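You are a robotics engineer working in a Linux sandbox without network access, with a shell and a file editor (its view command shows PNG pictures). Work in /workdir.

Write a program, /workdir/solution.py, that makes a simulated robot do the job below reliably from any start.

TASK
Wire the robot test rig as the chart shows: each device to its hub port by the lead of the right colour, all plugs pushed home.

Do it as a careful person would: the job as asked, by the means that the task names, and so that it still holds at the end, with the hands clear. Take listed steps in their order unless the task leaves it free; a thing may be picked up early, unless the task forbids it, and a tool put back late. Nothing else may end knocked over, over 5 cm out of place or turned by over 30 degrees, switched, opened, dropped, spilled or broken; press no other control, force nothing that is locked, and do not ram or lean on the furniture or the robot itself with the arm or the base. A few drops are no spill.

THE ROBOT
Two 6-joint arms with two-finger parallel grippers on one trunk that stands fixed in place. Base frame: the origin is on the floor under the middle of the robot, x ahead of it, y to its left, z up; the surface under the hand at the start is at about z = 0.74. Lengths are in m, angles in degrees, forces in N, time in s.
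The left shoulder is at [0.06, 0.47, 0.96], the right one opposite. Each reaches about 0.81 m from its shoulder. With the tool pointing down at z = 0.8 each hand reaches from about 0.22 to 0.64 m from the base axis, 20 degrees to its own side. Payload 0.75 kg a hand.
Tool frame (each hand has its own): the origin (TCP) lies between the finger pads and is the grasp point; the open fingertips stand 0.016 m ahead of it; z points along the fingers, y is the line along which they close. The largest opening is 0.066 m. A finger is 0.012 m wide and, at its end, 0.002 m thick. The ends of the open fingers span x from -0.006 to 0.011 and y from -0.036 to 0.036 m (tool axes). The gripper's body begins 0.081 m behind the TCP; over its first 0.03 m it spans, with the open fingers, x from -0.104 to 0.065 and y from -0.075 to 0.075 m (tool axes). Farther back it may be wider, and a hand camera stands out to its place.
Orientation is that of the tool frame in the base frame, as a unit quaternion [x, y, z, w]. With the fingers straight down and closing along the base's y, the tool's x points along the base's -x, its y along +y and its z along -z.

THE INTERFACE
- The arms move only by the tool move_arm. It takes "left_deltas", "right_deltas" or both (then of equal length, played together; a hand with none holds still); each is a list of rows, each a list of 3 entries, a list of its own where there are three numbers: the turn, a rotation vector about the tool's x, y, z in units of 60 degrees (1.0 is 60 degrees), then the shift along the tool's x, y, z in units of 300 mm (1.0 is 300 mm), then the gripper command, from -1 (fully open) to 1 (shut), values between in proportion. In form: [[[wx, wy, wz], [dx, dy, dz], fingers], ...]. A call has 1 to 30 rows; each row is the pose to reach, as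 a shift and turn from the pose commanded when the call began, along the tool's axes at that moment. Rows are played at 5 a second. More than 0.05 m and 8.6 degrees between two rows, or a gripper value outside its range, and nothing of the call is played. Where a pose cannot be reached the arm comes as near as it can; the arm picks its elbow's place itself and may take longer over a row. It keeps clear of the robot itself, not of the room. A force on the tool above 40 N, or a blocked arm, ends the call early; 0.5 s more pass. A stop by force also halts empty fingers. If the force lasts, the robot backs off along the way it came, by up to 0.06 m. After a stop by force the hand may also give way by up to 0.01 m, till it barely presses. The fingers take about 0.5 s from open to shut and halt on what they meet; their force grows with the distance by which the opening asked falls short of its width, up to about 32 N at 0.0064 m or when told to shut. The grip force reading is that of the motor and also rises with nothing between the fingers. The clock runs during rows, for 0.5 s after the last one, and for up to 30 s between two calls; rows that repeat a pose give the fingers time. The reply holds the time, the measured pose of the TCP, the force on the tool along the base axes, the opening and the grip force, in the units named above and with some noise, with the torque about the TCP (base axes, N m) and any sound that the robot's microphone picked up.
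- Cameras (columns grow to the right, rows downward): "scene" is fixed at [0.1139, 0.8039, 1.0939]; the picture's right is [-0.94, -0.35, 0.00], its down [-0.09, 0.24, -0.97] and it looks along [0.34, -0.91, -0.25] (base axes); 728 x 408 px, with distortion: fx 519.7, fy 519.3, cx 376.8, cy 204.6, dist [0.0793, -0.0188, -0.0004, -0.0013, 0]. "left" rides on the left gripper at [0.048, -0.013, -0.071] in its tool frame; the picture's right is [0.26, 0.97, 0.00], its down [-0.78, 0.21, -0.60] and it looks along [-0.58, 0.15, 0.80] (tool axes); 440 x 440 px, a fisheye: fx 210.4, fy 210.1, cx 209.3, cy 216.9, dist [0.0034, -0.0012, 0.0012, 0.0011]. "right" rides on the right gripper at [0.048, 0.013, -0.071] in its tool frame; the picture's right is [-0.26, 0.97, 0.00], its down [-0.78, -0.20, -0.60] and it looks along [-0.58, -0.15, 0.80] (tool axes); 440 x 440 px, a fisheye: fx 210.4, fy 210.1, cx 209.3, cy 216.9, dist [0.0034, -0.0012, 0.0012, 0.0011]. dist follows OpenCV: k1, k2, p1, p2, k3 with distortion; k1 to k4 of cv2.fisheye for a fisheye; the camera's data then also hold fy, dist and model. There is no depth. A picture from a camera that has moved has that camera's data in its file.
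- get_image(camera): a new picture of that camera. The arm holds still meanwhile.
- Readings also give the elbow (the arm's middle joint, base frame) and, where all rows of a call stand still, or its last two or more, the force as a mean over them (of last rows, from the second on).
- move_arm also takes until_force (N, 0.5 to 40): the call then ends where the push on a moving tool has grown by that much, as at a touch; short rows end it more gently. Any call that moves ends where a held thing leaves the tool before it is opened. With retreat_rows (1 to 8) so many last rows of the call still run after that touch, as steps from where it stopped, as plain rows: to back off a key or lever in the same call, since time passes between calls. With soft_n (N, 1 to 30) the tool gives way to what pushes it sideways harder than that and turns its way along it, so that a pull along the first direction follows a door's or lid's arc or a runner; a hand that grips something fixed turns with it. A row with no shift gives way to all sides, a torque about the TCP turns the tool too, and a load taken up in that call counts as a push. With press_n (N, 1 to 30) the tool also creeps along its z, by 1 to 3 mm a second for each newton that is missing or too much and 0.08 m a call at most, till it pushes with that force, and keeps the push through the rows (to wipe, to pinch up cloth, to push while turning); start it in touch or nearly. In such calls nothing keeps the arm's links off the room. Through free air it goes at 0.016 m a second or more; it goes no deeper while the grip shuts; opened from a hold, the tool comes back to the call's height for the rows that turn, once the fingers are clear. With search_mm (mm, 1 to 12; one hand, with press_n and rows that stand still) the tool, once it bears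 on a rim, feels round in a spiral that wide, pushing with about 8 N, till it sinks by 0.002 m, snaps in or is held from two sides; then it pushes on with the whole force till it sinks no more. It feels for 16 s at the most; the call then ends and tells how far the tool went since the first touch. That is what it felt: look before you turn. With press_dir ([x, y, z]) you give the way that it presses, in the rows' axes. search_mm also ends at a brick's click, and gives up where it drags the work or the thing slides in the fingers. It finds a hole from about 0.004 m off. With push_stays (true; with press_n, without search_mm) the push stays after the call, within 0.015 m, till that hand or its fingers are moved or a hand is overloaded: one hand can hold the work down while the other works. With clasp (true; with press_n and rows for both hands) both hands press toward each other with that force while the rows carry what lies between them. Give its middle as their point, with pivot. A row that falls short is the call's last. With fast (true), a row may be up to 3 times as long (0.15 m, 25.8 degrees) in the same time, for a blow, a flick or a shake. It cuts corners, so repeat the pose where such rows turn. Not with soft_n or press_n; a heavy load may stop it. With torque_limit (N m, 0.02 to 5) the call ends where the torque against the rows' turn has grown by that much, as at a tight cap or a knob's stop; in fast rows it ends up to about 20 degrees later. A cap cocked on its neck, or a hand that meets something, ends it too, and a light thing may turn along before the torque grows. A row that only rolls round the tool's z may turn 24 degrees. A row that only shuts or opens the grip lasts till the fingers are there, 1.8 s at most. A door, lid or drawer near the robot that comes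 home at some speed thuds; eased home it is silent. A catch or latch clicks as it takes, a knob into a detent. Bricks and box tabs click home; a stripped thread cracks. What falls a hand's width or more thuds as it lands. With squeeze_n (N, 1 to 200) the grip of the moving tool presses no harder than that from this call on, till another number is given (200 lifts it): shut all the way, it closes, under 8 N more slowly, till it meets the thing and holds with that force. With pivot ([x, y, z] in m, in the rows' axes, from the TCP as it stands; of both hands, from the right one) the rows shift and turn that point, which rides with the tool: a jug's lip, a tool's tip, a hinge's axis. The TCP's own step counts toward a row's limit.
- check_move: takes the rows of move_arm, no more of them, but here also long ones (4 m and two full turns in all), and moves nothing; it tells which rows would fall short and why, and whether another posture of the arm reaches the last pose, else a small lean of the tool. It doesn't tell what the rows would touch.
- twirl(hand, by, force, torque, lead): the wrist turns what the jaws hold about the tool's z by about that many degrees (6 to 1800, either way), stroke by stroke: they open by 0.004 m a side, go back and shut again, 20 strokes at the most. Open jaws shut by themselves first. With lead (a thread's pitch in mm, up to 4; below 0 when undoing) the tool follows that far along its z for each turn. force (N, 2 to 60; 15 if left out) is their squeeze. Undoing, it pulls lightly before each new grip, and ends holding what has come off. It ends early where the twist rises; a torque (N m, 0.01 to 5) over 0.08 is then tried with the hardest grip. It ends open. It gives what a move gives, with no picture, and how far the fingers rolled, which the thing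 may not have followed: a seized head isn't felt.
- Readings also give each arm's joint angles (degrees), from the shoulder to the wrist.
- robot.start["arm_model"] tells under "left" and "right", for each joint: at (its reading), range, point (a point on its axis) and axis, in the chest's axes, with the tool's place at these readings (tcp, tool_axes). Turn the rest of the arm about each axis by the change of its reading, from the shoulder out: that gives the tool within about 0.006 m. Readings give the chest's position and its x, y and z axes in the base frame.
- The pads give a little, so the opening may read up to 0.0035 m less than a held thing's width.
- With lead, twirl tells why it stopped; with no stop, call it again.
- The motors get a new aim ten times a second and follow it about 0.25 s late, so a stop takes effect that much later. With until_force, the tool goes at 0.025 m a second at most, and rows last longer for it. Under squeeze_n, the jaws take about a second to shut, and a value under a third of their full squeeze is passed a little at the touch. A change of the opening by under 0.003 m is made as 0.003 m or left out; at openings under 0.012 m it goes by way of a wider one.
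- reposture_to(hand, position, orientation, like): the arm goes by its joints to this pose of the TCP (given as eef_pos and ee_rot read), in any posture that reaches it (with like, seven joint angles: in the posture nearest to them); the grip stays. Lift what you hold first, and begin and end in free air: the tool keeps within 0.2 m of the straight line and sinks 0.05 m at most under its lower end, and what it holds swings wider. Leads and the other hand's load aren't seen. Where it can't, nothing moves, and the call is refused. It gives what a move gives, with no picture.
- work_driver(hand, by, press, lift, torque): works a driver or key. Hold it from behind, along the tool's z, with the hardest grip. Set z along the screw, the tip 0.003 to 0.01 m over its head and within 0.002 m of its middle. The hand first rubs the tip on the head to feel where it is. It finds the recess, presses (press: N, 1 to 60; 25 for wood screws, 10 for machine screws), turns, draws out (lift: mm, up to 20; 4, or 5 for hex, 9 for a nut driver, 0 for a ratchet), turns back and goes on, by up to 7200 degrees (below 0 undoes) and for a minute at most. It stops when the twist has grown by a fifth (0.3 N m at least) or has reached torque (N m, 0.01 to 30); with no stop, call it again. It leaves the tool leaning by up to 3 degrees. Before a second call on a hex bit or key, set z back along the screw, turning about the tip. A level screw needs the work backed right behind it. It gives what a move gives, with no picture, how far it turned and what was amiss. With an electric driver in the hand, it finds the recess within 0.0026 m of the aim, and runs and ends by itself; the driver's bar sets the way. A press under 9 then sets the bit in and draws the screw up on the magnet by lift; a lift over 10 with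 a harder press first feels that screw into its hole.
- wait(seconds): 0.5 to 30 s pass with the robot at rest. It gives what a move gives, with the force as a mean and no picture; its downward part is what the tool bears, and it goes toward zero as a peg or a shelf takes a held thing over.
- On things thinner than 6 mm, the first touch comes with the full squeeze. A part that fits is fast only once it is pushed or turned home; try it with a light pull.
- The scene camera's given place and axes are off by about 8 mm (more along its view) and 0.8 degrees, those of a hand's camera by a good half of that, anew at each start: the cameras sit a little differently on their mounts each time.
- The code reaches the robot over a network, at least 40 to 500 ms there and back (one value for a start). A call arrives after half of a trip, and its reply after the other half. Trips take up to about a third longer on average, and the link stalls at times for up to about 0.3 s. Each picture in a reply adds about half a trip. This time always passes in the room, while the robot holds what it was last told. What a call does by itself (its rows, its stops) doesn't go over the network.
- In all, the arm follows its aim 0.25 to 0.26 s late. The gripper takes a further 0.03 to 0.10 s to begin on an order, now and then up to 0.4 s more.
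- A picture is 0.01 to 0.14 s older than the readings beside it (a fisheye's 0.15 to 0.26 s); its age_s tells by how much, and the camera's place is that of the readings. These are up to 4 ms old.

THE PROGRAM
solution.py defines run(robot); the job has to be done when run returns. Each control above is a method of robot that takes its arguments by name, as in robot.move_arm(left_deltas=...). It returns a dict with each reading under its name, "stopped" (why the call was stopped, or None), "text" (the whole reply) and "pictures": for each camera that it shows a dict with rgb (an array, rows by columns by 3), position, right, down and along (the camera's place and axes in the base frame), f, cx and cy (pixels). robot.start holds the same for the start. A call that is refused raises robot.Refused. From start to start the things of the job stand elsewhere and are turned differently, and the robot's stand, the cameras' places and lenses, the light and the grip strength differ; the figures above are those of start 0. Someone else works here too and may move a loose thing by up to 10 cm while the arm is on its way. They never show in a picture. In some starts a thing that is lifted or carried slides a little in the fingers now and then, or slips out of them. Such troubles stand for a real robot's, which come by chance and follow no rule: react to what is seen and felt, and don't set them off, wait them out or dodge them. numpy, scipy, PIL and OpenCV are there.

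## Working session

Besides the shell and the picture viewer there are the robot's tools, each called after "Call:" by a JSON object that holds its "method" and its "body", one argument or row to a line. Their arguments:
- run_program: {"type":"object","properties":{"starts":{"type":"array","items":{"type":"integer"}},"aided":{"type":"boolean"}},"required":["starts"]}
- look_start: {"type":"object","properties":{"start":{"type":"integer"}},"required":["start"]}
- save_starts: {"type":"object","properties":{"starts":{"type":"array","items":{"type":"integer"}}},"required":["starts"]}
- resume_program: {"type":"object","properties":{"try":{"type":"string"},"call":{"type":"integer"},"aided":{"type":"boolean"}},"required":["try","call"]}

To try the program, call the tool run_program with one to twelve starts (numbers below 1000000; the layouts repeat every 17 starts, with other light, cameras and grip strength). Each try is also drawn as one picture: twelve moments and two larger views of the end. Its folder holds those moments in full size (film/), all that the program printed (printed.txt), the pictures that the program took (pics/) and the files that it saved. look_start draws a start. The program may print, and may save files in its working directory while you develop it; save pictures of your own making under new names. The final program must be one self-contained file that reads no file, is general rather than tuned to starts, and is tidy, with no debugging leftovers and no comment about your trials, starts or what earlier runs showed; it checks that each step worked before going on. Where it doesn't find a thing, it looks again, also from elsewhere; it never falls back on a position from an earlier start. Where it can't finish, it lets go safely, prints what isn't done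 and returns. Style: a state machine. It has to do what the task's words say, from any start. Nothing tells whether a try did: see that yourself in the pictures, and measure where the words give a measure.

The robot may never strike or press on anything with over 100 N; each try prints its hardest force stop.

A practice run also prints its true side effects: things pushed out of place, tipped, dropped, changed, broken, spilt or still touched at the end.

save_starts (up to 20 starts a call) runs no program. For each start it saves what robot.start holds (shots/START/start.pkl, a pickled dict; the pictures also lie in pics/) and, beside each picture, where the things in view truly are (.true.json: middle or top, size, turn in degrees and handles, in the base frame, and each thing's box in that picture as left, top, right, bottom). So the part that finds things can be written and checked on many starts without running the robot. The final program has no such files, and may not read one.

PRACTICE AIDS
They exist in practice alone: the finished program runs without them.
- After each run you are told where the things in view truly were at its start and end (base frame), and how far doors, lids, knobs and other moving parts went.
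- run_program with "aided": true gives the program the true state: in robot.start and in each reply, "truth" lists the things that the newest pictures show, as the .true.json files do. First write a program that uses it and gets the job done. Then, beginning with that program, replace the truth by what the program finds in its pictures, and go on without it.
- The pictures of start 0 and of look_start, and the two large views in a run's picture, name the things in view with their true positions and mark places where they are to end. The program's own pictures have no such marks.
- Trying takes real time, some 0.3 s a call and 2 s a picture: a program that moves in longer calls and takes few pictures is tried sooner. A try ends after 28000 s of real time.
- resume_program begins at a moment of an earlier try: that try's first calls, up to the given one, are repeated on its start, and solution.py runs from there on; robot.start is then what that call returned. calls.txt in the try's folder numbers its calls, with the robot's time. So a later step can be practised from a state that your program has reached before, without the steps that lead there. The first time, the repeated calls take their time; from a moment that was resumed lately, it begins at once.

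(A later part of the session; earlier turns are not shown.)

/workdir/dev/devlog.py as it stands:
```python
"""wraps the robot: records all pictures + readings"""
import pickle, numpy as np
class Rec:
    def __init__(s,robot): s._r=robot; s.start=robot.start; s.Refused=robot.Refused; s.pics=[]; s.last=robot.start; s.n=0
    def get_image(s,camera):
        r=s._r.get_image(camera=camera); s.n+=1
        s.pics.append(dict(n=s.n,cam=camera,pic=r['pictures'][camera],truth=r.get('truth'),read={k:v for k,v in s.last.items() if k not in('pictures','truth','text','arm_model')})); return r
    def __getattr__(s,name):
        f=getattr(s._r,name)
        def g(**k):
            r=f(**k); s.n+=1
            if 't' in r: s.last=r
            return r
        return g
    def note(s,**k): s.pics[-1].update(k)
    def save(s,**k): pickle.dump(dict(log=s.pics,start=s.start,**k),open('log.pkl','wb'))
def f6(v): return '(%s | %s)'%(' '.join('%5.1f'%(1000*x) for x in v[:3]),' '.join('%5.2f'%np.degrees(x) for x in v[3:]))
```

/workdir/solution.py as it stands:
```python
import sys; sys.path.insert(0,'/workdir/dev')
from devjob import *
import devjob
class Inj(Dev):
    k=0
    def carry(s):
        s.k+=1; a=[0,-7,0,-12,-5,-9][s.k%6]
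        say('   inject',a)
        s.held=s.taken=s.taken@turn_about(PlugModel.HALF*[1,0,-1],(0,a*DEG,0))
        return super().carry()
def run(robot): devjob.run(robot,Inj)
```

```bash
cd /workdir/dev; cat parts/c_arm.py
```

```text
# ---------------------------------------------------------------------------------- the arms

JOINTS = [0, 1, 3, 4, 5, 6]
FULL_OPENING = 66 * MM


class Chain:
    """An arm's joints as the robot describes them."""

    def __init__(self, start, side):
        model, chest = start["arm_model"][side], np.array(start["chest position"])
        self.at = np.radians(model["at"])[JOINTS]
        self.range = np.radians(model["range"])[JOINTS]
        self.points = np.array(model["point"])[JOINTS] + chest
        self.axes = unit(np.array(model["axis"])[JOINTS])
        self.tool = pose(model["tcp"] + chest, Rotation.from_matrix(np.array(model["tool_axes"]).T).as_rotvec())

    def forward(self, angles):
        """The tool's pose, and a point on each joint's axis with its direction."""
        frame, points, axes = np.eye(4), [], []
        for point, axis, turn in zip(self.points, self.axes, angles - self.at):
            points.append(apply(frame, point))
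            axes.append(frame[:3, :3] @ axis)
            frame = frame @ turn_about(point, axis * turn)
        return frame @ self.tool, np.array(points), np.array(axes)

    def solve(self, target, angles):
        """The angles next to those given that reach the target, and whether they do."""
        for _ in range(25):
            tool, points, axes = self.forward(angles)
            miss = np.r_[target[:3, 3] - tool[:3, 3], cv2.Rodrigues(target[:3, :3] @ tool[:3, :3].T)[0].ravel()]
            if np.abs(miss).max() < 2e-5:
                return angles, True
            slopes = np.vstack([np.cross(axes, tool[:3, 3] - points).T, axes.T])
            step = np.linalg.solve(slopes.T @ slopes + 1e-5 * np.eye(6), slopes.T @ miss)
            angles = angles + step / max(1, np.abs(step).max() / 0.3)
        return angles, False

    def ease(self, angles):
        """How far the joints are from their limits, from a stretched elbow and from a straight wrist."""
        return min((angles - self.range[:, 0]).min(), (self.range[:, 1] - angles).min(), angles[2] - 25 * DEG, angles[4] - 4 * DEG)

    def nudge(self, angles, by):
        """How the tool moves, in the base frame, when the joints turn on by so much."""
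        return self.forward(angles + by)[0] @ inv(self.forward(angles)[0])

    def levers(self, angles):
        """The lever of the hand's weight about each joint."""
        tool, points, axes = self.forward(angles)
        return (np.cross(apply(tool, [0, 0, -0.11]) - points, [0, 0, -1]) * axes).sum(1)


class Fingers:
    """The fingers' shape in the hand's frame, y counted outward from the pad."""

    EDGES = np.array([[(6.3, 0.1, 16), (0, 0.1, 16)], [(-3.4, 0.5, 12), (-22.5, 5.8, -40)],
                      [(8.4, 3.4, 13), (15.9, 20.1, -25)]]) * MM
    COUNTS = (6, 24, 20)
    SOLIDS = [np.array(solid) * MM for solid in (
        [(7.8, 0, 16), (-2, 0, 16), (7.8, 2.2, 16), (-28, 7, -54), (18, 6, -38), (18, 27, -38), (18, 6, -60)],
        [(-28, 7, -54), (-22, 7, -74), (18, 6, -38), (18, 28, -38), (26, 7, -45), (26, 30, -45), (27, 7, -56),
         (27, 30, -56), (17, 7, -74), (17, 31, -74)])]
    FRONT = np.array([(-2, 2.2, 16), (-22, 27, -38), (-28, 30, -54), (-22, 31, -74)]) * MM
    BLOCKS = [((-104, 65), (-75, 75), (-81, -111)), ((30, 70), (-32, 32), (-62, -95))]

    @staticmethod
    def placed(points, opening, sign):
        return (points + [0, opening / 2, 0]) * [1, sign, 1]

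    @classmethod
    def hull(cls, opening):
        """Points all over the fingers, the gripper's body and the camera."""
        solids = [cls.placed(solid, opening, sign) for solid in (*cls.SOLIDS, cls.FRONT) for sign in (1, -1)]
        solids += [np.array(list(itertools.product(*sides))) * MM for sides in cls.BLOCKS]
        return np.vstack([np.linspace(*pair, 9) for solid in solids for pair in itertools.combinations(solid, 2)])

    @classmethod
    def outline(cls, opening):
        """Points on the fingers' outline, its direction, a point further inside for each, and their edge's number."""
        rows = []
        for sign, (edge, ((first, last), count)) in itertools.product((1, -1), enumerate(zip(cls.EDGES, cls.COUNTS))):
            for point in np.linspace(first, last, count):
                inner = np.array([2 * MM, 1.5 * MM + (16 * MM - point[2]) / 4, point[2] - MM])
                rows.append((cls.placed(point, opening, sign), unit(last - first) * [1, sign, 1],
                             cls.placed(inner, opening, sign), 2 * edge + (sign > 0)))
        return [np.array(column) for column in zip(*rows)]

    @classmethod
    def locate(cls, views, guess):
        """Fits the hand's pose as seen from its camera to pictures, each given with its opening."""
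        outlines = [cls.outline(opening) for _, opening in views]

        def outward(picture, outline, frame):
            pixels, normals = picture.normals(outline[0], outline[1], frame)
            return pixels, normals * np.sign(((pixels - picture.project(outline[2], frame)) * normals).sum(1))[:, None]

        def contrast(frame):
            total = 0
            for (picture, _), outline in zip(views, outlines):
                pixels, normals = outward(picture, outline, frame)
                inside, outside = (sample(picture.rgb, pixels + offset * normals)[:, 1] for offset in (-3.5, 3.5))
                total += (np.clip((outside - inside) / 50, 0, 1) * (inside < 80)).sum()
            return total

        def measure(frame, reach):
            found = []
            for number, ((picture, _), outline) in enumerate(zip(views, outlines)):
                pixels, normals = outward(picture, outline, frame)
                pixels, seen = picture.find_edges(pixels, normals, reach, lambda inside, outside: (
                    (inside.max(-1) < 85) * np.clip((outside[..., 1] - inside[..., 1] - 25) / 50, 0, 1)))
                found.append((outline[0][seen], pixels[seen], normals[seen], outline[3][seen] + 10 * number))
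            return [np.concatenate(column) for column in zip(*found)]

        across = np.arange(-9, 10, 1.5) * MM
        guess = max((shifted(guess, shift) for shift in itertools.product(across, across, across[::2] * 1.5)), key=contrast)
        return Fit(views[0][0], guess, spread(5 * MM, 0.4 * DEG), measure, (6, 4, 3, 2))

    @classmethod
    def mask(cls, picture, hand, opening):
        """Marks in the picture what the fingers, the gripper's body and the lens's rim hide."""
        rows, columns = picture.clear.shape
        grid = np.stack(np.meshgrid(np.arange(columns, dtype=float), np.arange(rows, dtype=float)), axis=-1)
        hidden = (np.linalg.norm(grid - picture.centre, axis=-1) > 1.08 * picture.focal[0]).astype(np.uint8)
        hidden[picture.rays(grid) @ hand[:3, 2] < 0.03] = 1
        for sign, solid in itertools.product((1, -1), cls.SOLIDS):
            corners = apply(hand, cls.placed(solid, opening, sign))
            flat = corners @ hand[:3, :3] @ np.array([[0.6, 0, -0.8], [0, 1, 0], [0.8, 0, 0.6]])
            ring = corners[cv2.convexHull((flat[:, :2] / np.abs(flat[:, 2:])).astype(np.float32), returnPoints=False).ravel()]
            border = np.linspace(ring, np.roll(ring, -1, axis=0), 6, axis=1).reshape(-1, 3)
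            cv2.fillPoly(hidden, [picture.pixels(border).round().astype(np.int32)], 1)
        picture.clear = 2 - hidden - cv2.dilate(hidden, cv2.getStructuringElement(cv2.MORPH_ELLIPSE, (9, 9)))


class Calibration:
    """Where the rig stands and how the arms' readings err, estimated from the views of the rig.

    The values are the rig's x, y, z and yaw, then for each arm its joints' offsets, their sag under
    the hand's weight, and the error of the camera's mount. Each view also has some play of its own.
    """

    ARM = np.r_[np.array([1.5, 2, 2, 3, 3, 3]) * DEG, np.array([0.01, 3, 3, 4, 3, 0.01]) * DEG,
                2.5 * MM, 2.5 * MM, 4.5 * MM, [0.4 * DEG] * 3]
    PRIOR = np.diag(np.r_[25 * MM, 25 * MM, 2 * MM, 4 * DEG, ARM, ARM] ** -2.0)
    PLAY = spread(1.0 * MM, 0.2 * DEG)

    def __init__(self, rig):
        self.guess = np.r_[rig[:3, 3], heading(rig), np.zeros(2 * len(self.ARM))]
        self.values, self.information, self.views = self.guess.copy(), self.PRIOR, []

    def rig(self, values=None):
        values = self.values if values is None else values
        return pose(values[:3], (0, 0, values[3]))

    def camera(self, arm, angles, read, values=None):
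        """The true pose of an arm's camera that is read at `read`."""
        own = (self.values if values is None else values)[4:].reshape(2, -1)[int(arm.sign < 0)]
        return arm.chain.nudge(angles, own[:6] + own[6:12] * arm.chain.levers(angles)) @ read @ from_six(own[12:])

    def seen(self, arm, angles, read, values):
        """The rig's pose as the camera should see it."""
        return inv(self.camera(arm, angles, read, values)) @ self.rig(values)

    def observe(self, arm, picture, model, empty, learn=True):
        """Finds the rig in a picture, sets the picture's pose by it and learns from it. Returns the fit or None."""
        view = arm, picture.angles, picture.read
        frame = self.seen(*view, self.values)
        slopes = np.stack([to_six(inv(frame) @ self.seen(*view, self.values + step)) / 1e-6
                           for step in 1e-6 * np.eye(len(self.values))], axis=1)
        hand = inv(frame) @ arm.hand
        play = np.stack([to_six(hand @ from_six(step) @ inv(hand)) / 1e-6 for step in 1e-6 * np.eye(6)], axis=1)
        play = play @ self.PLAY @ play.T
        covariance = slopes @ np.linalg.solve(self.information, slopes.T) + 4 * play
        fit = model.locate(picture, frame, covariance, empty)
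        if fit and learn:
            self.views.append((view, fit.frame, fit.information, fit.pull, slopes, play))
            self.adjust()
        picture.pose = self.rig() @ inv(fit.frame if fit else frame)
        return fit

    def adjust(self):
        """Fits the values to all views, trusting those less that disagree with the rest."""
        for first in (True, False, False):
            information, pull = self.PRIOR, self.PRIOR @ (self.values - self.guess)
            for view, frame, own_information, own_pull, slopes, play in self.views:
                miss = to_six(inv(frame) @ self.seen(*view, self.values))
                soften = np.linalg.inv(np.eye(6) + own_information @ play)
                trust = 1 if first else min(1, 15 / max(miss @ soften @ own_information @ miss, 1))
                information = information + trust * slopes.T @ soften @ own_information @ slopes
                pull = pull + trust * slopes.T @ soften @ (own_information @ miss + own_pull)
            self.values, self.information = self.values - np.linalg.solve(information, pull), information


class Arm:
    """One arm, moved in terms of where its fingers truly are, with its joints' friction allowed for."""

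    SLACK = np.array([0.11, 0.0, 0.35, 0.08, 0.1, 0.08]) * DEG
    TURNING = np.array([0.04, 0.07, 0.15, 0.2, 0.2, 0.2]) * DEG
    MOST_LAG = np.r_[[10 * MM] * 3, [2 * DEG] * 3]
    COMPLIANCE = np.array([0.32, 0.16, 0.16, 0.65, 0.36, 3.0]) * DEG

    def __init__(self, robot, side, calibration):
        self.robot, self.side, self.sign, self.calibration = robot, side, SIDES[side], calibration
        self.chain = Chain(robot.start, side)
        self.take(robot.start)
        self.command = self.read
        self.mount = inv(self.read) @ Picture(robot.start["pictures"][side]).read
        self.hand = inv(self.mount)
        self.opening = self.width
        self.way, self.lag = np.ones(6), np.eye(4)
        self.popped = False
        self.anchor = np.eye(4)
        self.park = hand_pose((0.3, self.sign * 0.42, 0.96))
        self.rest = self.chain.solve(hand_pose((0.36, self.sign * 0.25, 0.86)), self.angles)[0]

    def take(self, reply):
        """Keeps a reply's readings."""
        self.reply = reply
        self.read = pose(reply[self.side + "_eef_pos"], Rotation.from_quat(reply[self.side + "_ee_rot"]).as_rotvec())
        self.angles = self.chain.solve(self.read, np.radians(reply[self.side + "_joint angles"])[JOINTS])[0]
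        self.force = np.array(reply[self.side + "_contact_force"])
        self.width = reply[self.side + "_gripper_width"]

    def heard(self, sound):
        return sound in str(self.reply.get("heard"))

    def true_pose(self, angles, read):
        return self.anchor @ self.calibration.camera(self, angles, read @ self.mount) @ self.hand

    @property
    def pose(self):
        return self.true_pose(self.angles, self.read)

    def reading_for(self, target, angles):
        """The reading and joint angles at which the hand is truly at the target, and whether it gets there."""
        read, reached = target, False
        for _ in range(3):
            read = target @ inv(self.true_pose(angles, read)) @ read
            angles, reached = self.chain.solve(read, angles)
        return read, angles, reached

    def play(self, commands, hold=0, **options):
        """Plays commanded poses as rows. Returns why the robot stopped early, or None."""
        commands = list(commands) + [commands[-1]] * hold
        grip = float(np.clip(1 - 2 * self.opening / FULL_OPENING, -1, 1))
        for first in range(0, len(commands), 30):
            rows = [to_six(inv(self.command) @ command) for command in commands[first:first + 30]]
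            rows = [[(row[3:] / (60 * DEG)).tolist(), (row[:3] / 0.3).tolist(), grip] for row in rows]
            self.take(self.robot.move_arm(**{self.side + "_deltas": rows}, **options))
            self.command = commands[first + len(rows) - 1]
            self.popped |= self.heard("pop")
            if self.reply["stopped"]:
                self.command = self.read
                return self.reply["stopped"]
        return None

    @staticmethod
    def between(start, end, step, angle=7 * DEG):
        """Poses from after `start` to `end`, at most `step` and `angle` apart."""
        turn = to_six(end @ inv(start))[3:]
        count = int(max(1, np.ceil(np.linalg.norm(end[:3, 3] - start[:3, 3]) / step), np.ceil(np.linalg.norm(turn) / angle)))
        out = [pose(turn=turn * part) @ start for part in np.arange(1, count + 1) / count]
        for frame, position in zip(out, np.linspace(start[:3, 3], end[:3, 3], count + 1)[1:]):
            frame[:3, 3] = position
        return out

    def friction(self, angles, way):
        """By how much each joint's aim has to lead it for it to move that way."""
        shoulder = 0.8 if way[1] > 0 else 0.2 - 2.9 * abs(self.chain.levers(angles)[1])
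        return way * self.SLACK + np.eye(6)[1] * shoulder * DEG

    def move(self, *targets, step=30 * MM, hold=1, force=None, point=(0, 0, 0)):
        """Moves the hand through the targets. Returns why the robot stopped early, or None.

        With `force`, the soft joints are wound up so that the hand presses with it at its `point`.
        """
        commands, last, angles = [], self.pose, self.angles
        furthest = angles
        for target in targets:
            for frame in self.between(last, target, step):
                read, angles, _ = self.reading_for(frame, angles)
                if force is None:
                    self.way = np.where((furthest - angles) * self.way > self.TURNING, -self.way, self.way)
                    furthest = np.where((angles - furthest) * self.way > 0, angles, furthest)
                lead = self.friction(angles, self.way)
                if force is not None:
                    _, points, axes = self.chain.forward(angles)
                    lead = lead + self.COMPLIANCE * (np.cross(axes, apply(read, point) - points) @ force)
                commands.append(self.chain.nudge(angles, lead) @ read @ self.lag)
            last = target
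        stopped = self.play(self.spaced(commands), hold)
        if force is None and not stopped:
            lag = to_six(inv(self.chain.nudge(self.angles, self.friction(self.angles, self.way)) @ self.read) @ self.command)
            self.lag = from_six(np.clip(lag, -self.MOST_LAG, self.MOST_LAG))
        return stopped

    def resume(self):
        """Takes up the command anew from where the hand is, after a row that the arm couldn't follow."""
        self.lag = np.eye(4)
        self.command = self.chain.nudge(self.angles, self.friction(self.angles, self.way)) @ self.read

    def within_reach(self, target):
        """The target, or the nearest pose towards the shoulder that the arm reaches with ease."""
        inward = unit((self.chain.points[0] - target[:3, 3]) * [1, 1, 0])
        for pull in np.arange(0, 0.3, 0.015):
            eased = turn_about(target[:3, 3] + pull * inward, np.cross([0, 0, 1], inward) * min(4 * pull, 15 * DEG)) @ shifted(target, pull * inward)
            if self.reach([eased], self.rest)[1] > 8 * DEG:
                return eased
        return self.park

    def reach(self, targets, angles):
        """The joint angles after going through the targets from `angles`, and the least ease on the way."""
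        last, least = self.chain.forward(angles)[0], np.inf
        for target in targets:
            read = target @ inv(self.true_pose(angles, last)) @ last
            for frame in self.between(last, read, 80 * MM, 25 * DEG):
                angles, reached = self.chain.solve(frame, angles)
                least = min(least, self.chain.ease(angles) if reached else -np.inf)
                if least < 0:
                    return angles, least
            last = read
        return angles, least

    def spaced(self, commands):
        """The commands with rows put in where two lie too far apart."""
        out = [self.command]
        for command in commands:
            change = to_six(inv(out[-1]) @ command)
            close = np.linalg.norm(change[:3]) < 48 * MM and np.linalg.norm(change[3:]) < 8.3 * DEG
            out += [command] if close else self.between(out[-1], command, 45 * MM)
        return out[1:]

    def grip(self, opening, hold=2, squeeze=200):
        self.opening = opening
        return self.play([self.command], hold, squeeze_n=squeeze)

    def look(self):
        """A picture from this hand, with the fingers masked and the pose that the calibration gives."""
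        reply = self.robot.get_image(camera=self.side)
        self.popped |= "pop" in str(reply.get("heard"))
        picture = Picture(reply["pictures"][self.side])
        picture.angles = self.angles
        self.read = picture.read @ inv(self.mount)
        picture.pose = self.calibration.camera(self, picture.angles, picture.read)
        Fingers.mask(picture, self.hand, self.width)
        return picture


def hand_pose(position, yaw=0.0, pitch=0.0):
    """The hand pointing down, then pitched so that its fingers point ahead, then turned by yaw."""
    return pose(position, (0, 0, yaw)) @ pose(turn=(0, np.pi - pitch, 0))
```

```bash
cd /workdir/dev; sed -n 1,330p parts/d_job.py
```

```text
def grip_at(pitch, below, along=0.0, yaw=0.0):
    """The hand's pose in the frame of a thing that it holds, with the fingertips so far below the thing's axis."""
    return hand_pose((along, 0, 7.8 * MM * abs(np.sin(pitch)) + 16 * MM * np.cos(pitch) - below), yaw, pitch)


def raised(frame, height):
    return shifted(frame, (0, 0, height))


# ---------------------------------------------------------------------------------- the job

WIRING = {"red": 0, "yellow": 1, "white": 2, "orange": 3, "blue": 4, "black": 5}
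STRADDLE, LET_GO = 28 * MM, 22 * MM
PLUG_GRIPS = [(grip_at(pitch * DEG, 5.5 * MM, -3 * MM), abs(pitch - 16) * DEG) for pitch in (15, 20, 10, 25, 30, 35)]
CORD_GRIPS = [(grip_at(pitch * DEG, 3 * MM, 0, yaw * DEG), (pitch + yaw / 9) * DEG) for pitch in (5, 15, 25) for yaw in (0, 180)]


@dataclass
class Plan:
    """With which arm and grip a plug is taken, and by how much it is rolled on its way into the socket."""
    arm: Arm
    grip: np.ndarray
    roll: float
    cost: float


class Job:
    """The state machine: each state is a method that returns the next one.

    The leads are plugged in from the middle outwards. A cord that is plugged in would trap any loose
    plug under it, so such plugs are first laid further out.
    """

    TRAVEL_Z = TABLE_Z + 0.09
    CHART = np.array([[0.1, -0.22, 0, 0.3, 0.22, 0.35]])
    CORD_MARGIN = 55 * MM
    CORD_SPAN = 0.29
    MOST_VISITS, MOST_SEARCHES, MOST_INSPECTIONS, MOST_REFUSALS = 20, 6, 8, 6

    def __init__(self, robot):
        self.robot, self.model, self.table = robot, RigModel(), TableMap()
        self.calibration = Calibration(self.model.search([Picture(data) for data in robot.start["pictures"].values()]))
        self.arms = [Arm(robot, side, self.calibration) for side in SIDES]
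        self.plugs = {colour: PlugModel(colour) for colour in WIRING}
        self.loose = {colour: [] for colour in WIRING}
        self.last_seen = {colour: self.seat(socket) for colour, socket in WIRING.items()}
        self.order = []
        self.filled, self.doubted = {}, []
        self.visits, self.searches, self.fumbles, self.repushes = (collections.Counter() for _ in range(4))
        self.inspections, self.refusals, self.jams, self.inspected = 0, 0, 0, False
        self.arm = self.plug = self.socket = self.lane = self.target = self.view = self.plan = self.held = self.taken = None

    def run(self):
        state = self.survey
        while state:
            state = self.step(state)

    def step(self, state):
        """Runs one state. After a refused call the hand lets go safely; too many of them end the job."""
        try:
            return state()
        except self.robot.Refused as refusal:
            self.refusals += 1
            print("Refused:", refusal)
            return self.recover if self.refusals < self.MOST_REFUSALS else self.report

    # ------------------------------------------------------------------------------ what is where

    @property
    def rig(self):
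        return self.calibration.rig()

    @staticmethod
    def sockets(colour):
        """The device's socket and the hub's port for that lead."""
        return [WIRING[colour], WIRING[colour] + len(DEVICE_Y)]

    def open_sockets(self, colour):
        return [socket for socket in self.sockets(colour) if socket not in self.filled]

    def pending(self):
        return [colour for colour in WIRING if self.open_sockets(colour)]

    def lying(self, colour):
        """The poses of that lead's loose plugs, as far as they are known, from right to left."""
        return sorted((fit.pose for fit in self.loose[colour][:len(self.open_sockets(colour))]), key=lambda plug: plug[1, 3])

    def plug_for(self, socket):
        return next(self.plugs[colour] for colour in WIRING if socket in self.sockets(colour))

    def seat(self, socket, roll=0.0):
        """The pose of a plug that is home in the socket."""
        return self.rig @ pose((-PlugModel.HALF[0], SOCKET_Y[socket], SOCKET_Z), (roll, 0, 0))

    def flat(self, frame, height=PlugModel.HALF[2]):
        """The pose, set level at that height over the table."""
        return pose((frame[0, 3], frame[1, 3], self.rig[2, 3] + height), (0, 0, heading(frame)))

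    def outward(self, colour, places):
        """How far places lie from the rig's middle, towards the side of that lead's device."""
        return np.sign(DEVICE_Y[WIRING[colour]]) * apply(inv(self.rig), places)[..., 1]

    def look(self, colours=(), anchor=False):
        """Takes a picture with the working arm, and notes the rig and the loose plugs of these colours."""
        arm = self.arm
        picture = arm.look()
        picture.rig = self.calibration.observe(arm, picture, self.model, set(range(len(SOCKET_Y))) - set(self.filled), not anchor)
        camera = self.calibration.camera(arm, picture.angles, picture.read)
        arm.anchor = picture.pose @ inv(camera) if anchor else np.eye(4)
        picture.pose = arm.anchor @ camera
        if colours:
            self.note(picture, colours)
        return picture

    def note(self, picture, colours):
        """Brings the table's map and the loose plugs of these colours up to date with a picture."""
        camera, picture.found = inv(picture.pose), {}
        self.table.update(picture)
        seated = [apply(camera @ self.seat(socket), (along, 0, 0)) for socket in self.filled for along in (0, -12 * MM)]
        for colour in colours:
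            plug = self.plugs[colour]
            found = [fit for fit in plug.on_table(picture, self.rig)
                     if all(np.linalg.norm(np.cross(unit(fit.frame[:3, 3]), place)) > 10 * MM for place in seated)]
            kept = [old for old in self.loose[colour] if not plug.missing(picture, camera @ old.pose)]
            self.loose[colour] = distinct(sorted(found + kept, key=lambda fit: -fit.quality), 14 * MM)
            picture.found[colour] = [fit.pose for fit in found]

    def forget_target(self):
        colour = self.plug.colour
        self.loose[colour] = [fit for fit in self.loose[colour] if distance(fit.pose, self.target) > 14 * MM]
        self.last_seen[colour] = self.target

    # ------------------------------------------------------------------------------ planning

    def working_order(self):
        """The leads of one side from the inner to the outer one, then those of the other side."""
        def inmost(colour):
            return min((self.outward(colour, plug[:3, 3]) for plug in self.lying(colour)), default=np.inf)

        ranked = sorted(WIRING, key=inmost)
        return sorted(ranked, key=lambda colour: DEVICE_Y[WIRING[colour]] * DEVICE_Y[WIRING[ranked[0]]] < 0)

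    def lane_of(self, colour, colours):
        """How far out that lead has to lie to keep clear of the cords that are plugged in before it."""
        earlier = [self.seat(socket)[:3, 3] for other in colours[:colours.index(colour)] for socket in self.sockets(other)]
        return max((self.outward(colour, place) for place in earlier), default=-np.inf) + self.CORD_MARGIN

    def in_the_way(self, colours):
        """The outermost plug that lies where an earlier lead's cord will come: its colour, pose and lane."""
        for colour in reversed(colours):
            lane = self.lane_of(colour, colours)
            plugs = sorted(self.lying(colour), key=lambda plug: -self.outward(colour, plug[:3, 3]))
            if plugs and self.outward(colour, plugs[-1][:3, 3]) < lane - 8 * MM and self.visits[colour] < self.MOST_VISITS / 2:
                if len(plugs) > 1 and self.outward(colour, plugs[0][:3, 3]) < lane + 35 * MM:
                    return colour, plugs[0], lane + 55 * MM
                return colour, plugs[-1], lane
        return None

    def clear_of_rig(self, hand, opening, spared=None):
        """Whether the hand at that pose keeps clear of the rig, the chart and the plugs in other sockets."""
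        points = apply(inv(self.rig) @ hand, Fingers.hull(opening))[:, None]
        plugs = [np.array([-45, -7, -7, 0, 7, 7]) * MM + np.tile([0, SOCKET_Y[socket], SOCKET_Z], 2)
                 for socket in self.filled if socket != spared]
        boxes = np.vstack([self.model.BOXES, self.model.TOPPINGS, self.CHART, *plugs])
        return not ((points > boxes[:, :3] - 3 * MM) & (points < boxes[:, 3:] + 3 * MM)).all(-1).any()

    def ways_to_take(self, hold, grips, arms):
        """The plans by which a hand can take a lead at that pose, each with its joint angles and ease there."""
        colour = self.plug.colour
        for arm, (grip, cost) in itertools.product(arms, grips):
            angles, ease = arm.reach([raised(hold @ grip, 0.06), hold @ grip], arm.rest)
            if ease > 0 and self.clear_of_rig(hold @ grip, STRADDLE):
                yield Plan(arm, grip, 0.0, cost + 8 * DEG * (arm.sign * DEVICE_Y[WIRING[colour]] < 0)), angles, ease

    @staticmethod
    def strain(ease):
        return 3 * max(0, 14 * DEG - ease)

    def plan_to_take(self, hold, grips, arms):
        """The easiest way for one of the arms to take a lead at that pose in order to lay it elsewhere, or None."""
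        ways = min(self.ways_to_take(hold, grips, arms), key=lambda way: way[0].cost + self.strain(way[2]), default=[None])
        return ways[0]

    def plan_to_plug(self, plug, socket):
        """The easiest way to take a plug that lies at this pose to the socket, or None."""
        plans = []
        for plan, angles, ease in self.ways_to_take(plug, PLUG_GRIPS, self.arms):
            for roll in -plan.arm.sign * np.arange(0, 31, 5) * DEG:
                home = self.seat(socket, roll) @ plan.grip
                way = [raised(plug @ plan.grip, 0.07), shifted(home, (-0.04, 0, 0.04)), shifted(home, (0.012, 0, 0))]
                least = min(ease, plan.arm.reach(way, angles)[1])
                if least > 0 and self.clear_of_rig(home, LET_GO, socket):
                    plans.append(Plan(plan.arm, plan.grip, roll, plan.cost + abs(roll) + self.strain(least)))
                    if not self.strain(least):
                        break
        return min(plans, key=lambda plan: plan.cost, default=None)

    def free_spots(self, plug):
        """Poses on bare table for the plug that is now at this pose, the best first."""
        colour, furthest = self.plug.colour, self.rig[0, 3] - 0.075
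        ahead, aside = np.arange(furthest, max(0.3, furthest - 0.16), -0.006), np.arange(-0.56, 0.56, 0.006) + self.rig[1, 3]
        spots = np.array(list(itertools.product(ahead, aside, [plug[2, 3]])))
        bend = apply(self.flat(self.target), (-0.16, 0, 0))
        yaws = np.clip(np.arctan2(spots[:, 1] - bend[1], np.abs(spots[:, 0] - bend[0])), -35 * DEG, 35 * DEG)
        axes = np.stack([np.cos(yaws), np.sin(yaws), 0 * yaws], axis=1)
        gaps = np.min([self.table.clearance(spots + along * MM * axes) for along in (-22, -8, 6, 20)], axis=0)
        costs = (np.hypot(spots[:, 0] - np.clip(plug[0, 3], 0.34, furthest - 0.015), spots[:, 1] - plug[1, 3])
                 + 6 * np.maximum(26 * MM - gaps, 0) + 10 * np.maximum(self.lane + 5 * MM - self.outward(colour, spots), 0))
        for socket in set(self.sockets(colour)) & set(self.filled):
            costs += 10 * np.maximum(np.linalg.norm(spots - self.seat(socket)[:3, 3], axis=1) - self.CORD_SPAN, 0)
        for index, part in itertools.product(np.argsort(costs)[:400:8], (0, 0.35, 0.7)):
            yield self.flat(pose(spots[index], (0, 0, yaws[index] + part * wrap(heading(plug) - yaws[index]))))

    # ------------------------------------------------------------------------------ ways to move

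    def use(self, arm):
        """Makes this the working arm, with the other one parked."""
        if arm is not self.arm:
            for other in self.arms:
                if other is not arm:
                    self.arm = other
                    self.travel(other.park)
            self.arm = arm

    def travel(self, target):
        """Takes the empty hand to the target, above everything on the table."""
        arm = self.arm
        height = max(self.TRAVEL_Z, min(arm.pose[2, 3], target[2, 3]))
        way = [raised(end, max(0, height - end[2, 3])) for end in (arm.pose, target)] + [target]
        if arm.reach(way, arm.angles)[1] < 0:
            way[1:1] = [hand_pose((way[0][:3, 3] + way[1][:3, 3]) / 2)]
        arm.move(*way, hold=2)
        if distance(arm.pose, target) > 10 * MM:
            arm.resume()
            arm.move(target, hold=2)

    def overlook(self, x, y, height=0.13):
        """Takes the open hand of that side over this place, or as near to it as it reaches."""
        self.use(self.arms[int(y < 0)] if abs(y) > 0.05 else self.arm)
        self.arm.opening = FULL_OPENING
        self.travel(self.arm.within_reach(hand_pose((max(x, 0.3), y, TABLE_Z + height), 0, 8 * DEG)))

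    def lower_onto(self, hand):
        """Lowers the open fingers step by step. Returns whether nothing was in their way."""
        for height in np.array([20, 9, 3, 0]) * MM:
            stopped = self.arm.move(raised(hand, height), step=10 * MM)
            if stopped or height < 10 * MM and distance(self.arm.pose, raised(hand, height)) > 5 * MM + height / 3:
                return False
        return True

    def holding(self):
        return 11.5 * MM < self.arm.width < 14.5 * MM

    def check_hold(self, picture):
        """Measures how the plug sits in the fingers. Returns whether it is still fit to be plugged in."""
        plug = PlugModel(self.plug.colour, shaded=True)
        fit = plug.fit(picture, self.arm.hand @ self.taken, plug.HELD, (8, 5, 3, 2)) if self.holding() else None
        if fit:
            self.held = inv(self.arm.hand) @ fit.frame
        last_resort = self.visits[plug.colour] > 0.7 * self.MOST_VISITS and self.holding()
        return last_resort or fit is not None and not plug.covered(picture, fit.frame)

    def aim(self, depth, aside=0.0, rise=0.0):
        """The hand's pose that puts the plug's tip so deep into the socket, and so far off its middle."""
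        return self.seat(self.socket, self.plan.roll) @ pose((depth - self.plug.length, aside, rise)) @ inv(self.held)

    def tip(self):
        """Where the plug's tip is, from the socket's mouth."""
        return apply(inv(self.seat(self.socket, self.plan.roll)) @ self.arm.pose @ self.held, self.plug.tip) - [PlugModel.HALF[0], 0, 0]

    def press(self, place, force):
        """Sends the plug's tip to that place, pressing along the socket. Returns whether it snapped home."""
        self.arm.move(self.aim(*place), step=2 * MM, hold=2, force=force * self.rig[:3, 0], point=apply(self.held, self.plug.tip))
        return self.arm.heard("snap")

    # ------------------------------------------------------------------------------ the states

    def survey(self):
        """Each hand finds its own fingers, then views the rig and the leads from several poses."""
        for arm in self.arms:
            self.use(arm)
            self.travel(hand_pose((0.32, arm.sign * 0.3, 0.86)))
            views = []
            for opening in (20 * MM, FULL_OPENING):
                arm.grip(opening, 3)
                views.append((arm.look(), arm.width))
            arm.hand = Fingers.locate(views, arm.hand).frame
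            pictures = []
            for back, aside, height, yaw, pitch in ((100, 270, 140, 0, 20), (100, 160, 140, -25, 25), (100, 70, 120, 20, 25),
                                                    (70, 130, 90, 0, 20), (70, 300, 90, 10, 15), (110, 370, 150, 0, 0),
                                                    (120, 220, 150, 0, 0), (130, 70, 150, 0, 5)):
                x, y = self.rig[:2, 3]
                place = (x - back * MM, y + arm.sign * aside * MM, TABLE_Z + height * MM)
                arm.move(arm.within_reach(hand_pose(place, arm.sign * yaw * DEG, pitch * DEG)), hold=3)
                pictures.append(self.look())
            for picture in pictures[:2] + pictures[-3:]:
                self.note(picture, WIRING)
        return self.choose

    def choose(self):
        """Picks what to do next: check the sockets, seek a plug, lay one out of the way or plug one in."""
        colours = [colour for colour in self.pending() if self.visits[colour] < self.MOST_VISITS]
        if self.doubted:
            return self.retake
        if (any(arm.popped for arm in self.arms) or not colours and not self.inspected) and self.inspections < self.MOST_INSPECTIONS:
            return self.inspect
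        most = 2 if any(self.loose[colour] for colour in colours) else self.MOST_SEARCHES
        for colour in colours:
            if len(self.loose[colour]) < len(self.open_sockets(colour)) and self.searches[colour] < most:
                self.plug = self.plugs[colour]
                return self.search
        self.order = self.order or self.working_order()
        colours = [colour for colour in self.order if colour in colours and self.loose[colour]]
        if not colours:
            return self.finish
        colours.sort(key=lambda colour: len(self.open_sockets(colour)))
        nuisance = self.in_the_way(colours)
        if nuisance:
            (colour, self.target, self.lane), self.socket = nuisance, None
        else:
            colour, self.lane = colours[0], -np.inf
            pairs = zip(self.lying(colour), sorted(self.open_sockets(colour), key=lambda socket: SOCKET_Y[socket]))
            self.target, self.socket = max(pairs, key=lambda pair: abs(pair[0][1, 3] - self.seat(pair[1])[1, 3]))
        self.plug, self.inspected = self.plugs[colour], False
        self.visits[colour] += 1
        return self.approach

    def search(self):
```

```bash
cd /workdir/dev; sed -n 331,600p parts/d_job.py; cat devjob.py; cat st.sh
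```

```text
        """Looks over the table, from where the lead was last seen on, till its loose plugs are found."""
        colour, count = self.plug.colour, self.searches[self.plug.colour]
        self.searches[colour] += 1
        last = (self.lying(colour) + [self.last_seen[colour]])[0][:2, 3]
        places = itertools.product(self.rig[0, 3] - np.array([0.07, 0.18]) - 0.02 * (count % 3), np.arange(-0.5, 0.55, 0.11) + 0.04 * (count % 2))
        for x, y in sorted(places, key=lambda place: np.linalg.norm(place - last))[:8 + 6 * count]:
            self.overlook(x, y)
            self.look(self.pending())
            if len(self.loose[colour]) >= len(self.open_sockets(colour)):
                self.searches[colour] = 0
                break
        return self.choose

    def approach(self):
        """Hovers over the plug till a picture shows it where the hand is aimed, and sees whether it lies free."""
        colour = self.plug.colour
        for _ in range(4):
            plug = self.flat(self.target)
            self.plan = None if self.socket is None else self.plan_to_plug(plug, self.socket)
            if self.plan is None:
                self.socket, self.plan = None, self.plan_to_take(plug, PLUG_GRIPS, self.arms)
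            if self.plan is None:
                self.overlook(min(plug[0, 3], self.rig[0, 3] - 0.06), plug[1, 3], 0.1)
            else:
                self.use(self.plan.arm)
                self.arm.opening = STRADDLE + 8 * MM
                hover = raised(plug @ self.plan.grip, 0.05)
                if distance(self.arm.pose, hover) < 0.03:
                    self.arm.move(hover, hold=2)
                else:
                    self.travel(hover)
            self.view = self.look([colour])
            found = [other for other in self.view.found[colour] if distance(other, plug) < 0.035]
            if not found:
                if self.plug.missing(self.view, inv(self.view.pose) @ plug) or not self.plug.trace(self.view, inv(self.view.pose) @ plug, 3):
                    self.forget_target()
                    return self.choose
                return self.tug
            self.target = min(found, key=lambda other: distance(other, plug))
            if distance(plug, self.target) > 20 * MM:
                self.note(self.view, self.pending())
            if distance(plug, self.target) < 8 * MM and abs(wrap(heading(plug) - heading(self.target))) < 12 * DEG:
                return self.grasp if self.plan and self.fumbles[colour] < 2 else self.tug
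        return self.choose

    def grasp(self):
        """Takes the plug. Its cord may hold its tail up, so a light grip first strokes it flat onto the table."""
        arm, plug, seen = self.arm, self.flat(self.target), inv(self.view.pose) @ self.target
        room = self.plug.room(self.view, seen, seen @ pose((-3 * MM, 0, 0)))
        if room.min() < 10.5 * MM or self.plug.covered(self.view, seen):
            return self.tug
        jaws = np.clip(room - 4 * MM, 9 * MM, STRADDLE / 2)
        arm.opening = jaws.sum()
        self.fumbles[self.plug.colour] += 1
        if not self.lower_onto(plug @ pose((0, (jaws[0] - jaws[1]) / 2, 5 * MM)) @ self.plan.grip):
            return self.withdraw
        arm.grip(0, 3, squeeze=3)
        arm.move(raised(arm.pose, (plug @ self.plan.grip)[2, 3] - arm.pose[2, 3]), step=2 * MM, hold=2, force=np.array([0, 0, -4.0]))
        arm.grip(0, 3)
        offset = to_six(self.plan.grip @ inv(arm.pose) @ plug) * [1, 0, 1, 0, 1, 0]
        self.held = self.taken = inv(self.plan.grip) @ from_six(offset)
        self.disturb()
        if not self.holding():
            return self.withdraw
        low = arm.pose
        arm.move(raised(low, 0.05), step=15 * MM, hold=2)
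        if not self.check_hold(self.look()):
            if arm.width > MM:
                self.lower_onto(raised(low, 2 * MM))
            return self.withdraw
        self.fumbles[self.plug.colour] = self.jams = 0
        return self.set_down if self.socket is None else self.carry

    def disturb(self):
        """Notes that the target leaves its place, and that its cord may shift the other plugs."""
        self.forget_target()
        for fit in itertools.chain(*self.loose.values()):
            fit.quality *= 0.3

    def tug(self):
        """Takes a plug that doesn't lie free by its cord, and draws it out backwards."""
        seen = inv(self.view.pose) @ self.target
        holds = [seen @ pose((-26 * MM, 0, 0))] + self.plug.trace(self.view, seen, 12)
        rooms = [min(self.plug.room(self.view, seen, hold).min(), 14 * MM) - 0.3 * MM * index for index, hold in enumerate(holds)]
        self.fumbles[self.plug.colour] = 0
        for arms, index in itertools.product(([self.arm], self.arms), np.argsort(rooms)[::-1]):
            hold = self.flat(self.view.pose @ holds[index], 2.5 * MM)
            self.plan = self.plan_to_take(hold, CORD_GRIPS, arms)
            if self.plan:
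                break
        else:
            return self.choose
        self.use(self.plan.arm)
        arm = self.arm
        arm.opening = 18 * MM
        self.travel(raised(hold @ self.plan.grip, 0.05))
        self.lower_onto(hold @ self.plan.grip)
        arm.grip(0, 5, squeeze=12)
        self.disturb()
        if not MM < arm.width < 14.5 * MM:
            return self.withdraw
        self.held = inv(self.plan.grip) @ pose((distance(hold, self.target), 0, 2 * MM))
        for back in (50 * MM, 25 * MM):
            drawn = hold @ pose((-back, 0, 8 * MM)) @ self.plan.grip
            if drawn[0, 3] > 0.25 and self.clear_of_rig(drawn, LET_GO) and arm.reach([drawn], arm.angles)[1] > 0:
                arm.move(raised(arm.pose, 8 * MM), drawn, step=8 * MM)
                break
        return self.set_down

    def carry(self):
        """Brings the plug before its socket, over the cords that are plugged in."""
        way = raised(self.arm.pose, 0.02), raised(self.aim(-35 * MM), 0.04), self.aim(-30 * MM), self.aim(-17 * MM)
        stopped = self.arm.move(*way, step=20 * MM, hold=2)
        return self.enter if not stopped and self.check_hold(self.look(anchor=True)) else self.set_down

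    def enter(self):
        """Feels for the socket's mouth with a light push, at the aim first and then above and below it."""
        arm = self.arm
        for rise in np.array([0, 2.5, -2.5, 5, -5]) * MM:
            for depth in np.array([-11, -6, -3, -2, -1.5]) * MM:
                arm.move(self.aim(depth, 0, rise), step=3 * MM, hold=2)
                if depth > -4 * MM and np.linalg.norm(self.tip()[1:] - [0, rise]) < 1.1 * MM:
                    break
            if not self.holding() or np.linalg.norm(self.tip()[1:] - [0, rise]) > 4 * MM:
                break
            self.press((3 * MM, 0, rise), 4)
            if self.tip()[0] < 2.2 * MM:
                self.press(self.tip() + [MM, 0, 0], 11)
            if self.tip()[0] > 2.0 * MM:
                return self.push
            arm.move(self.aim(-24 * MM, 0, rise), self.aim(-17 * MM, 0, rise), step=6 * MM, hold=2)
            if not self.check_hold(self.look(anchor=True)):
                break
        arm.move(self.aim(-25 * MM), step=8 * MM)
        return self.set_down

    def push(self):
        """Pushes harder step by step till the plug snaps in, then right home."""
        line = self.tip()[1:]
        for force in (12, 17, 21, 25):
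            if self.press((min(self.tip()[0] + 2 * MM, self.plug.length), *line), force):
                self.press((self.plug.length, *line), max(force, 22))
                return self.release
            if self.arm.reply["stopped"] or not self.holding():
                break
        self.arm.move(self.aim(-25 * MM, *line), step=5 * MM, hold=2)
        self.jams += 1
        return self.straighten if self.jams < 3 else self.set_down

    def straighten(self):
        """Raises the nose of a plug that jammed, since its cord tends to hold its tail up in the fingers."""
        arm = self.arm
        self.held = self.taken = self.taken @ turn_about(PlugModel.HALF * [1, 0, -1], (0, 7 * DEG, 0))
        if arm.reach([self.aim(-30 * MM), self.aim(self.plug.length + 12 * MM)], arm.angles)[1] < 0:
            return self.set_down
        stopped = arm.move(self.aim(-35 * MM), self.aim(-17 * MM), step=8 * MM, hold=2)
        return self.enter if not stopped and self.check_hold(self.look(anchor=True)) else self.set_down

    def release(self):
        """Eases the push, lets the plug go, backs away and looks at it."""
        arm, place = self.arm, self.seat(self.socket)[:3, 3]
        self.filled[self.socket] = self.plan
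        self.last_seen[self.plug.colour] = self.seat(self.socket)
        self.press(self.tip(), 5)
        arm.grip(LET_GO, 2)
        arm.move(arm.pose @ pose((0, 0, -0.04)), step=10 * MM)
        arm.opening = FULL_OPENING
        self.travel(arm.within_reach(hand_pose((place[0] - 0.07, place[1], TABLE_Z + 0.13), 0, 10 * DEG)))
        self.look(self.pending())
        return self.choose

    def set_down(self):
        """Lays what the fingers hold on a bare spot of the table."""
        arm = self.arm
        lifted = raised(arm.pose, max(0, TABLE_Z + 0.065 - arm.pose[2, 3]))
        for spot in self.free_spots(arm.pose @ self.held) if arm.width > MM else ():
            hand = raised(spot @ inv(self.held), 2 * MM)
            way = [lifted, raised(hand, 0.05), raised(hand, 0.012), hand]
            if arm.reach(way, arm.angles)[1] > 0 and self.clear_of_rig(hand, STRADDLE):
                if not arm.move(*way[:-1], step=20 * MM):
                    arm.move(hand, step=5 * MM)
                break
        return self.withdraw

    def withdraw(self):
        """Opens the fingers, rises and looks again."""
        arm = self.arm
        self.last_seen[self.plug.colour] = arm.pose
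        arm.grip(max(arm.opening, LET_GO), 2)
        arm.move(raised(arm.pose, max(0.01, self.TRAVEL_Z - arm.pose[2, 3])), step=15 * MM)
        arm.opening = FULL_OPENING
        self.travel(arm.within_reach(hand_pose((max(arm.pose[0, 3], 0.3), arm.pose[1, 3], TABLE_Z + 0.125), 0, 8 * DEG)))
        self.look(self.pending())
        return self.choose

    def inspect(self):
        """Looks at every plug that should be home, and notes those that two views show gone or standing proud."""
        self.inspections, self.inspected = self.inspections + 1, True
        for arm in self.arms:
            arm.popped = False
        side = self.arm.sign
        faults = {socket: [] for socket in sorted(self.filled, key=lambda socket: -side * SOCKET_Y[socket])}
        for aside, socket in itertools.product((-0.035, 0.02, -0.005), list(faults)):
            if socket not in faults or len(faults[socket]) > 1:
                continue
            x, y = self.seat(socket)[:2, 3]
            self.overlook(x - 0.06, y + side * aside)
            picture = self.look(anchor=True)
            for other in list(faults) if picture.rig else ():
                plug, seat = self.plug_for(other), inv(picture.pose) @ self.seat(other)
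                if abs(inv(seat)[1, 3]) < 0.07 and picture.shows(picture.project(plug.probes(seat)[0], seat)).all():
                    proud = plug.protrusion(picture, seat)
                    if proud is None:
                        faults[other] += [np.inf] * int(plug.missing(picture, seat))
                    elif proud > 3 * MM:
                        faults[other].append(proud)
                    else:
                        del faults[other]
        for socket, found in faults.items():
            if len(found) > 1 and min(found) == np.inf:
                del self.filled[socket]
                self.last_seen[self.plug_for(socket).colour] = self.seat(socket)
            elif len(found) > 1 and self.repushes[socket] < 2:
                self.doubted.append((socket, min(found)))
        return self.choose

    def retake(self):
        """Grips a plug that stands proud of its socket and pushes it home."""
        self.socket, proud = self.doubted.pop()
        self.plug, self.plan, self.inspected = self.plug_for(self.socket), self.filled[self.socket], False
        self.repushes[self.socket] += 1
        self.use(self.plan.arm)
        arm = self.arm
        arm.opening = LET_GO
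        self.held = inv(self.plan.grip)
        self.travel(self.aim(self.plug.length - proud) @ pose((0, 0, -0.05)))
        self.look(anchor=True)
        for back in (25, 12, 4, 0):
            arm.move(self.aim(self.plug.length - proud) @ pose((0, 0, -back * MM)), step=8 * MM)
        arm.grip(0, 3)
        line = self.tip()[1:]
        for force in (12, 17, 21) if self.holding() else ():
            self.press((min(self.tip()[0] + 2 * MM, self.plug.length), *line), force)
        return self.release

    def recover(self):
        """Goes on from where the arm stands after a refused call, laying down what it holds."""
        self.arm.take(self.robot.wait(seconds=0.5))
        if not self.order:
            return self.survey
        if self.arm.opening > 0:
            return self.withdraw
        self.arm.move(self.arm.pose @ pose((0.03, 0, -0.01)), step=5 * MM)
        return self.set_down

    def finish(self):
        """Parks the working arm."""
        self.travel(self.arm.park)
        return self.report

    def report(self):
        """Tells what is not done."""
        for colour in self.pending():
            print(f"Not done: the {colour} lead is not plugged in at both ends.")


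def run(robot):
    Job(robot).run()
"""debug wrapper: logs states, moves and pictures to states.txt / log.pkl"""
import sol, time, pickle, traceback
from sol import *
from devlog import *
np.set_printoptions(precision=1,suppress=True,linewidth=200)
MOVES=[]; LINES=[]; JOB=[]; VERBOSE=[]
def say(*a): LINES.append(' '.join(str(x) for x in a))
_play=Arm.play
def play(s,commands,hold=0,**o):
    q0=s.angles; c0=s.command; r=_play(s,commands,hold,**o); J=JOB[0] if JOB else None
    MOVES.append(dict(side=s.side,state=J and J.state,q0=q0,q=s.angles,c0=c0,cmd=commands[-1],read=s.read,pose=s.pose,n=len(commands),hold=hold,force=s.force,torque=np.array(s.reply[s.side+'_torque']),way=s.way.copy(),lag=s.lag,width=s.width,call=J and J.robot.n,t=s.reply['t']))
    if r or s.reply.get('heard'): say('    !',J.robot.n,r and r[:70],s.reply.get('heard'),s.force)
    if J and J.state in VERBOSE: say('      z',round((s.pose[2,3]-(J.flat(J.target)@J.plan.grip)[2,3])*1000,1),s.force,round(s.width*1000,1),s.reply[s.side+'_gripper_force'])
    if J and J.held is not None and J.state in('push','retake'): say('      tip',J.tip()*1000,s.force,round(s.width*1000,1))
    return r
Arm.play=play
_move=Arm.move
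def move(s,*T,**o):
    r=_move(s,*T,**o); MOVES[-1]['target']=T[-1]; e=(s.pose[:3,3]-T[-1][:3,3])*1000
    if np.linalg.norm(e)>10: say('      off',e,np.degrees(s.angles).round())
    return r
Arm.move=move
_room=PlugModel.room
def room(s,*a):
    r=_room(s,*a)
    if JOB and JOB[0].state=='grasp': say('      room',r*1000,'covered',s.covered(a[0],a[1]))
    return r
PlugModel.room=room
def where(T): return '%s %.0f'%(T[:2,3]*1000,np.degrees(heading(T)))
class Dev(Job):
    state=''
    def step(s,state):
        JOB[:]=[s]; s.state=state.__name__; n=s.robot.n; p=len(s.robot.pics); s.counts[s.state]+=1
        nxt=super().step(state); x=''
        if s.state=='choose' and nxt==s.approach: x='%s -> %s lane %.0f at %s'%(s.plug.colour,s.socket,s.lane*1000,where(s.target))
        if s.state=='approach' and s.plan: x='%s pitch %.0f roll %.0f cost %.0f at %s sock %s'%(s.plan.arm.side,np.degrees(np.arcsin(s.plan.grip[0,2])),np.degrees(s.plan.roll),np.degrees(s.plan.cost),where(s.target),s.socket)
        if s.state=='enter': x=str(s.tip()*1000)
        if s.state in('grasp','tug'): x='width %.1f'%(s.arm.width*1000)
        if s.state=='set_down': x='at '+where(s.arm.pose@s.held)
        if s.state=='search': x=s.plug.colour
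        if s.state=='inspect': x='%s doubted %s'%(sorted(s.filled),s.doubted)
        if s.state=='survey': x=str(s.rig[:3,3]*1000)+str({c:[where(f.pose) for f in v] for c,v in s.loose.items()})
        say('%s [c%d-%d p%d-%d] %s'%(s.state,n,s.robot.n,p,len(s.robot.pics)-1,x))
        return nxt
    def look(s,*a,**k):
        p=super().look(*a,**k); s.robot.note(pose=p.pose,hand=s.arm.hand,tag=s.state,rig=s.rig,width=s.arm.width,filled=set(s.filled),colour=s.plug and s.plug.colour,target=s.target,socket=s.socket,held=s.held,rigfit=p.rig and int(p.rig.agreeing.sum()),found=getattr(p,'found',None))
        if not p.rig and s.state in('carry','enter','survey','inspect'): say('    no rig fit',len(s.robot.pics)-1)
        return p
    def check_hold(s,p,*a,**k):
        h=s.held; r=super().check_hold(p,*a,**k); s.robot.note(plug=s.arm.hand@s.held)
        say('    hold',r,f6(to_six(s.plan.grip@h)),'->',f6(to_six(s.plan.grip@s.held)),round(s.arm.width*1000,1),[(t['tilt'],) for t in s.robot.pics[-1]['truth'] or [] if t['name']==s.plug.colour+' plug' and np.linalg.norm(t['centre']-(s.arm.pose@s.held)[:3,3])<.02]); return r
def run(robot,cls=Dev):
    robot=Rec(robot); t=time.time(); j=cls(robot); j.counts=collections.Counter()
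    try: j.run()
    except Exception: say(traceback.format_exc()); print(traceback.format_exc()[-600:])
    finally:
        print('filled',len(j.filled),'real %.0f s'%(time.time()-t),'t',robot.last['t'],{k:v for k,v in j.counts.items() if k in('grasp','tug','set_down','search','inspect','retake','enter','push','straighten')},'pops',sum('pop' in l for l in LINES))
        open('states.txt','w').write('\n'.join(LINES)+'\n'); robot.save(moves=MOVES)
# brief state log: sh st.sh 018_start23
grep -v '^      tip' /workdir/runs/$1/states.txt | grep -v 'hold True\|room \[20. 20.\] covered False\|^withdraw\|^carry\|^release\|^grasp.*width 1[23]' | cut -c1-105
```

```bash
cd /workdir/dev; cp -r parts parts_v3; cp sol.py ../solution.py; python -c "import ast;ast.parse(open('../solution.py').read())"
```

```text
(no output)
```

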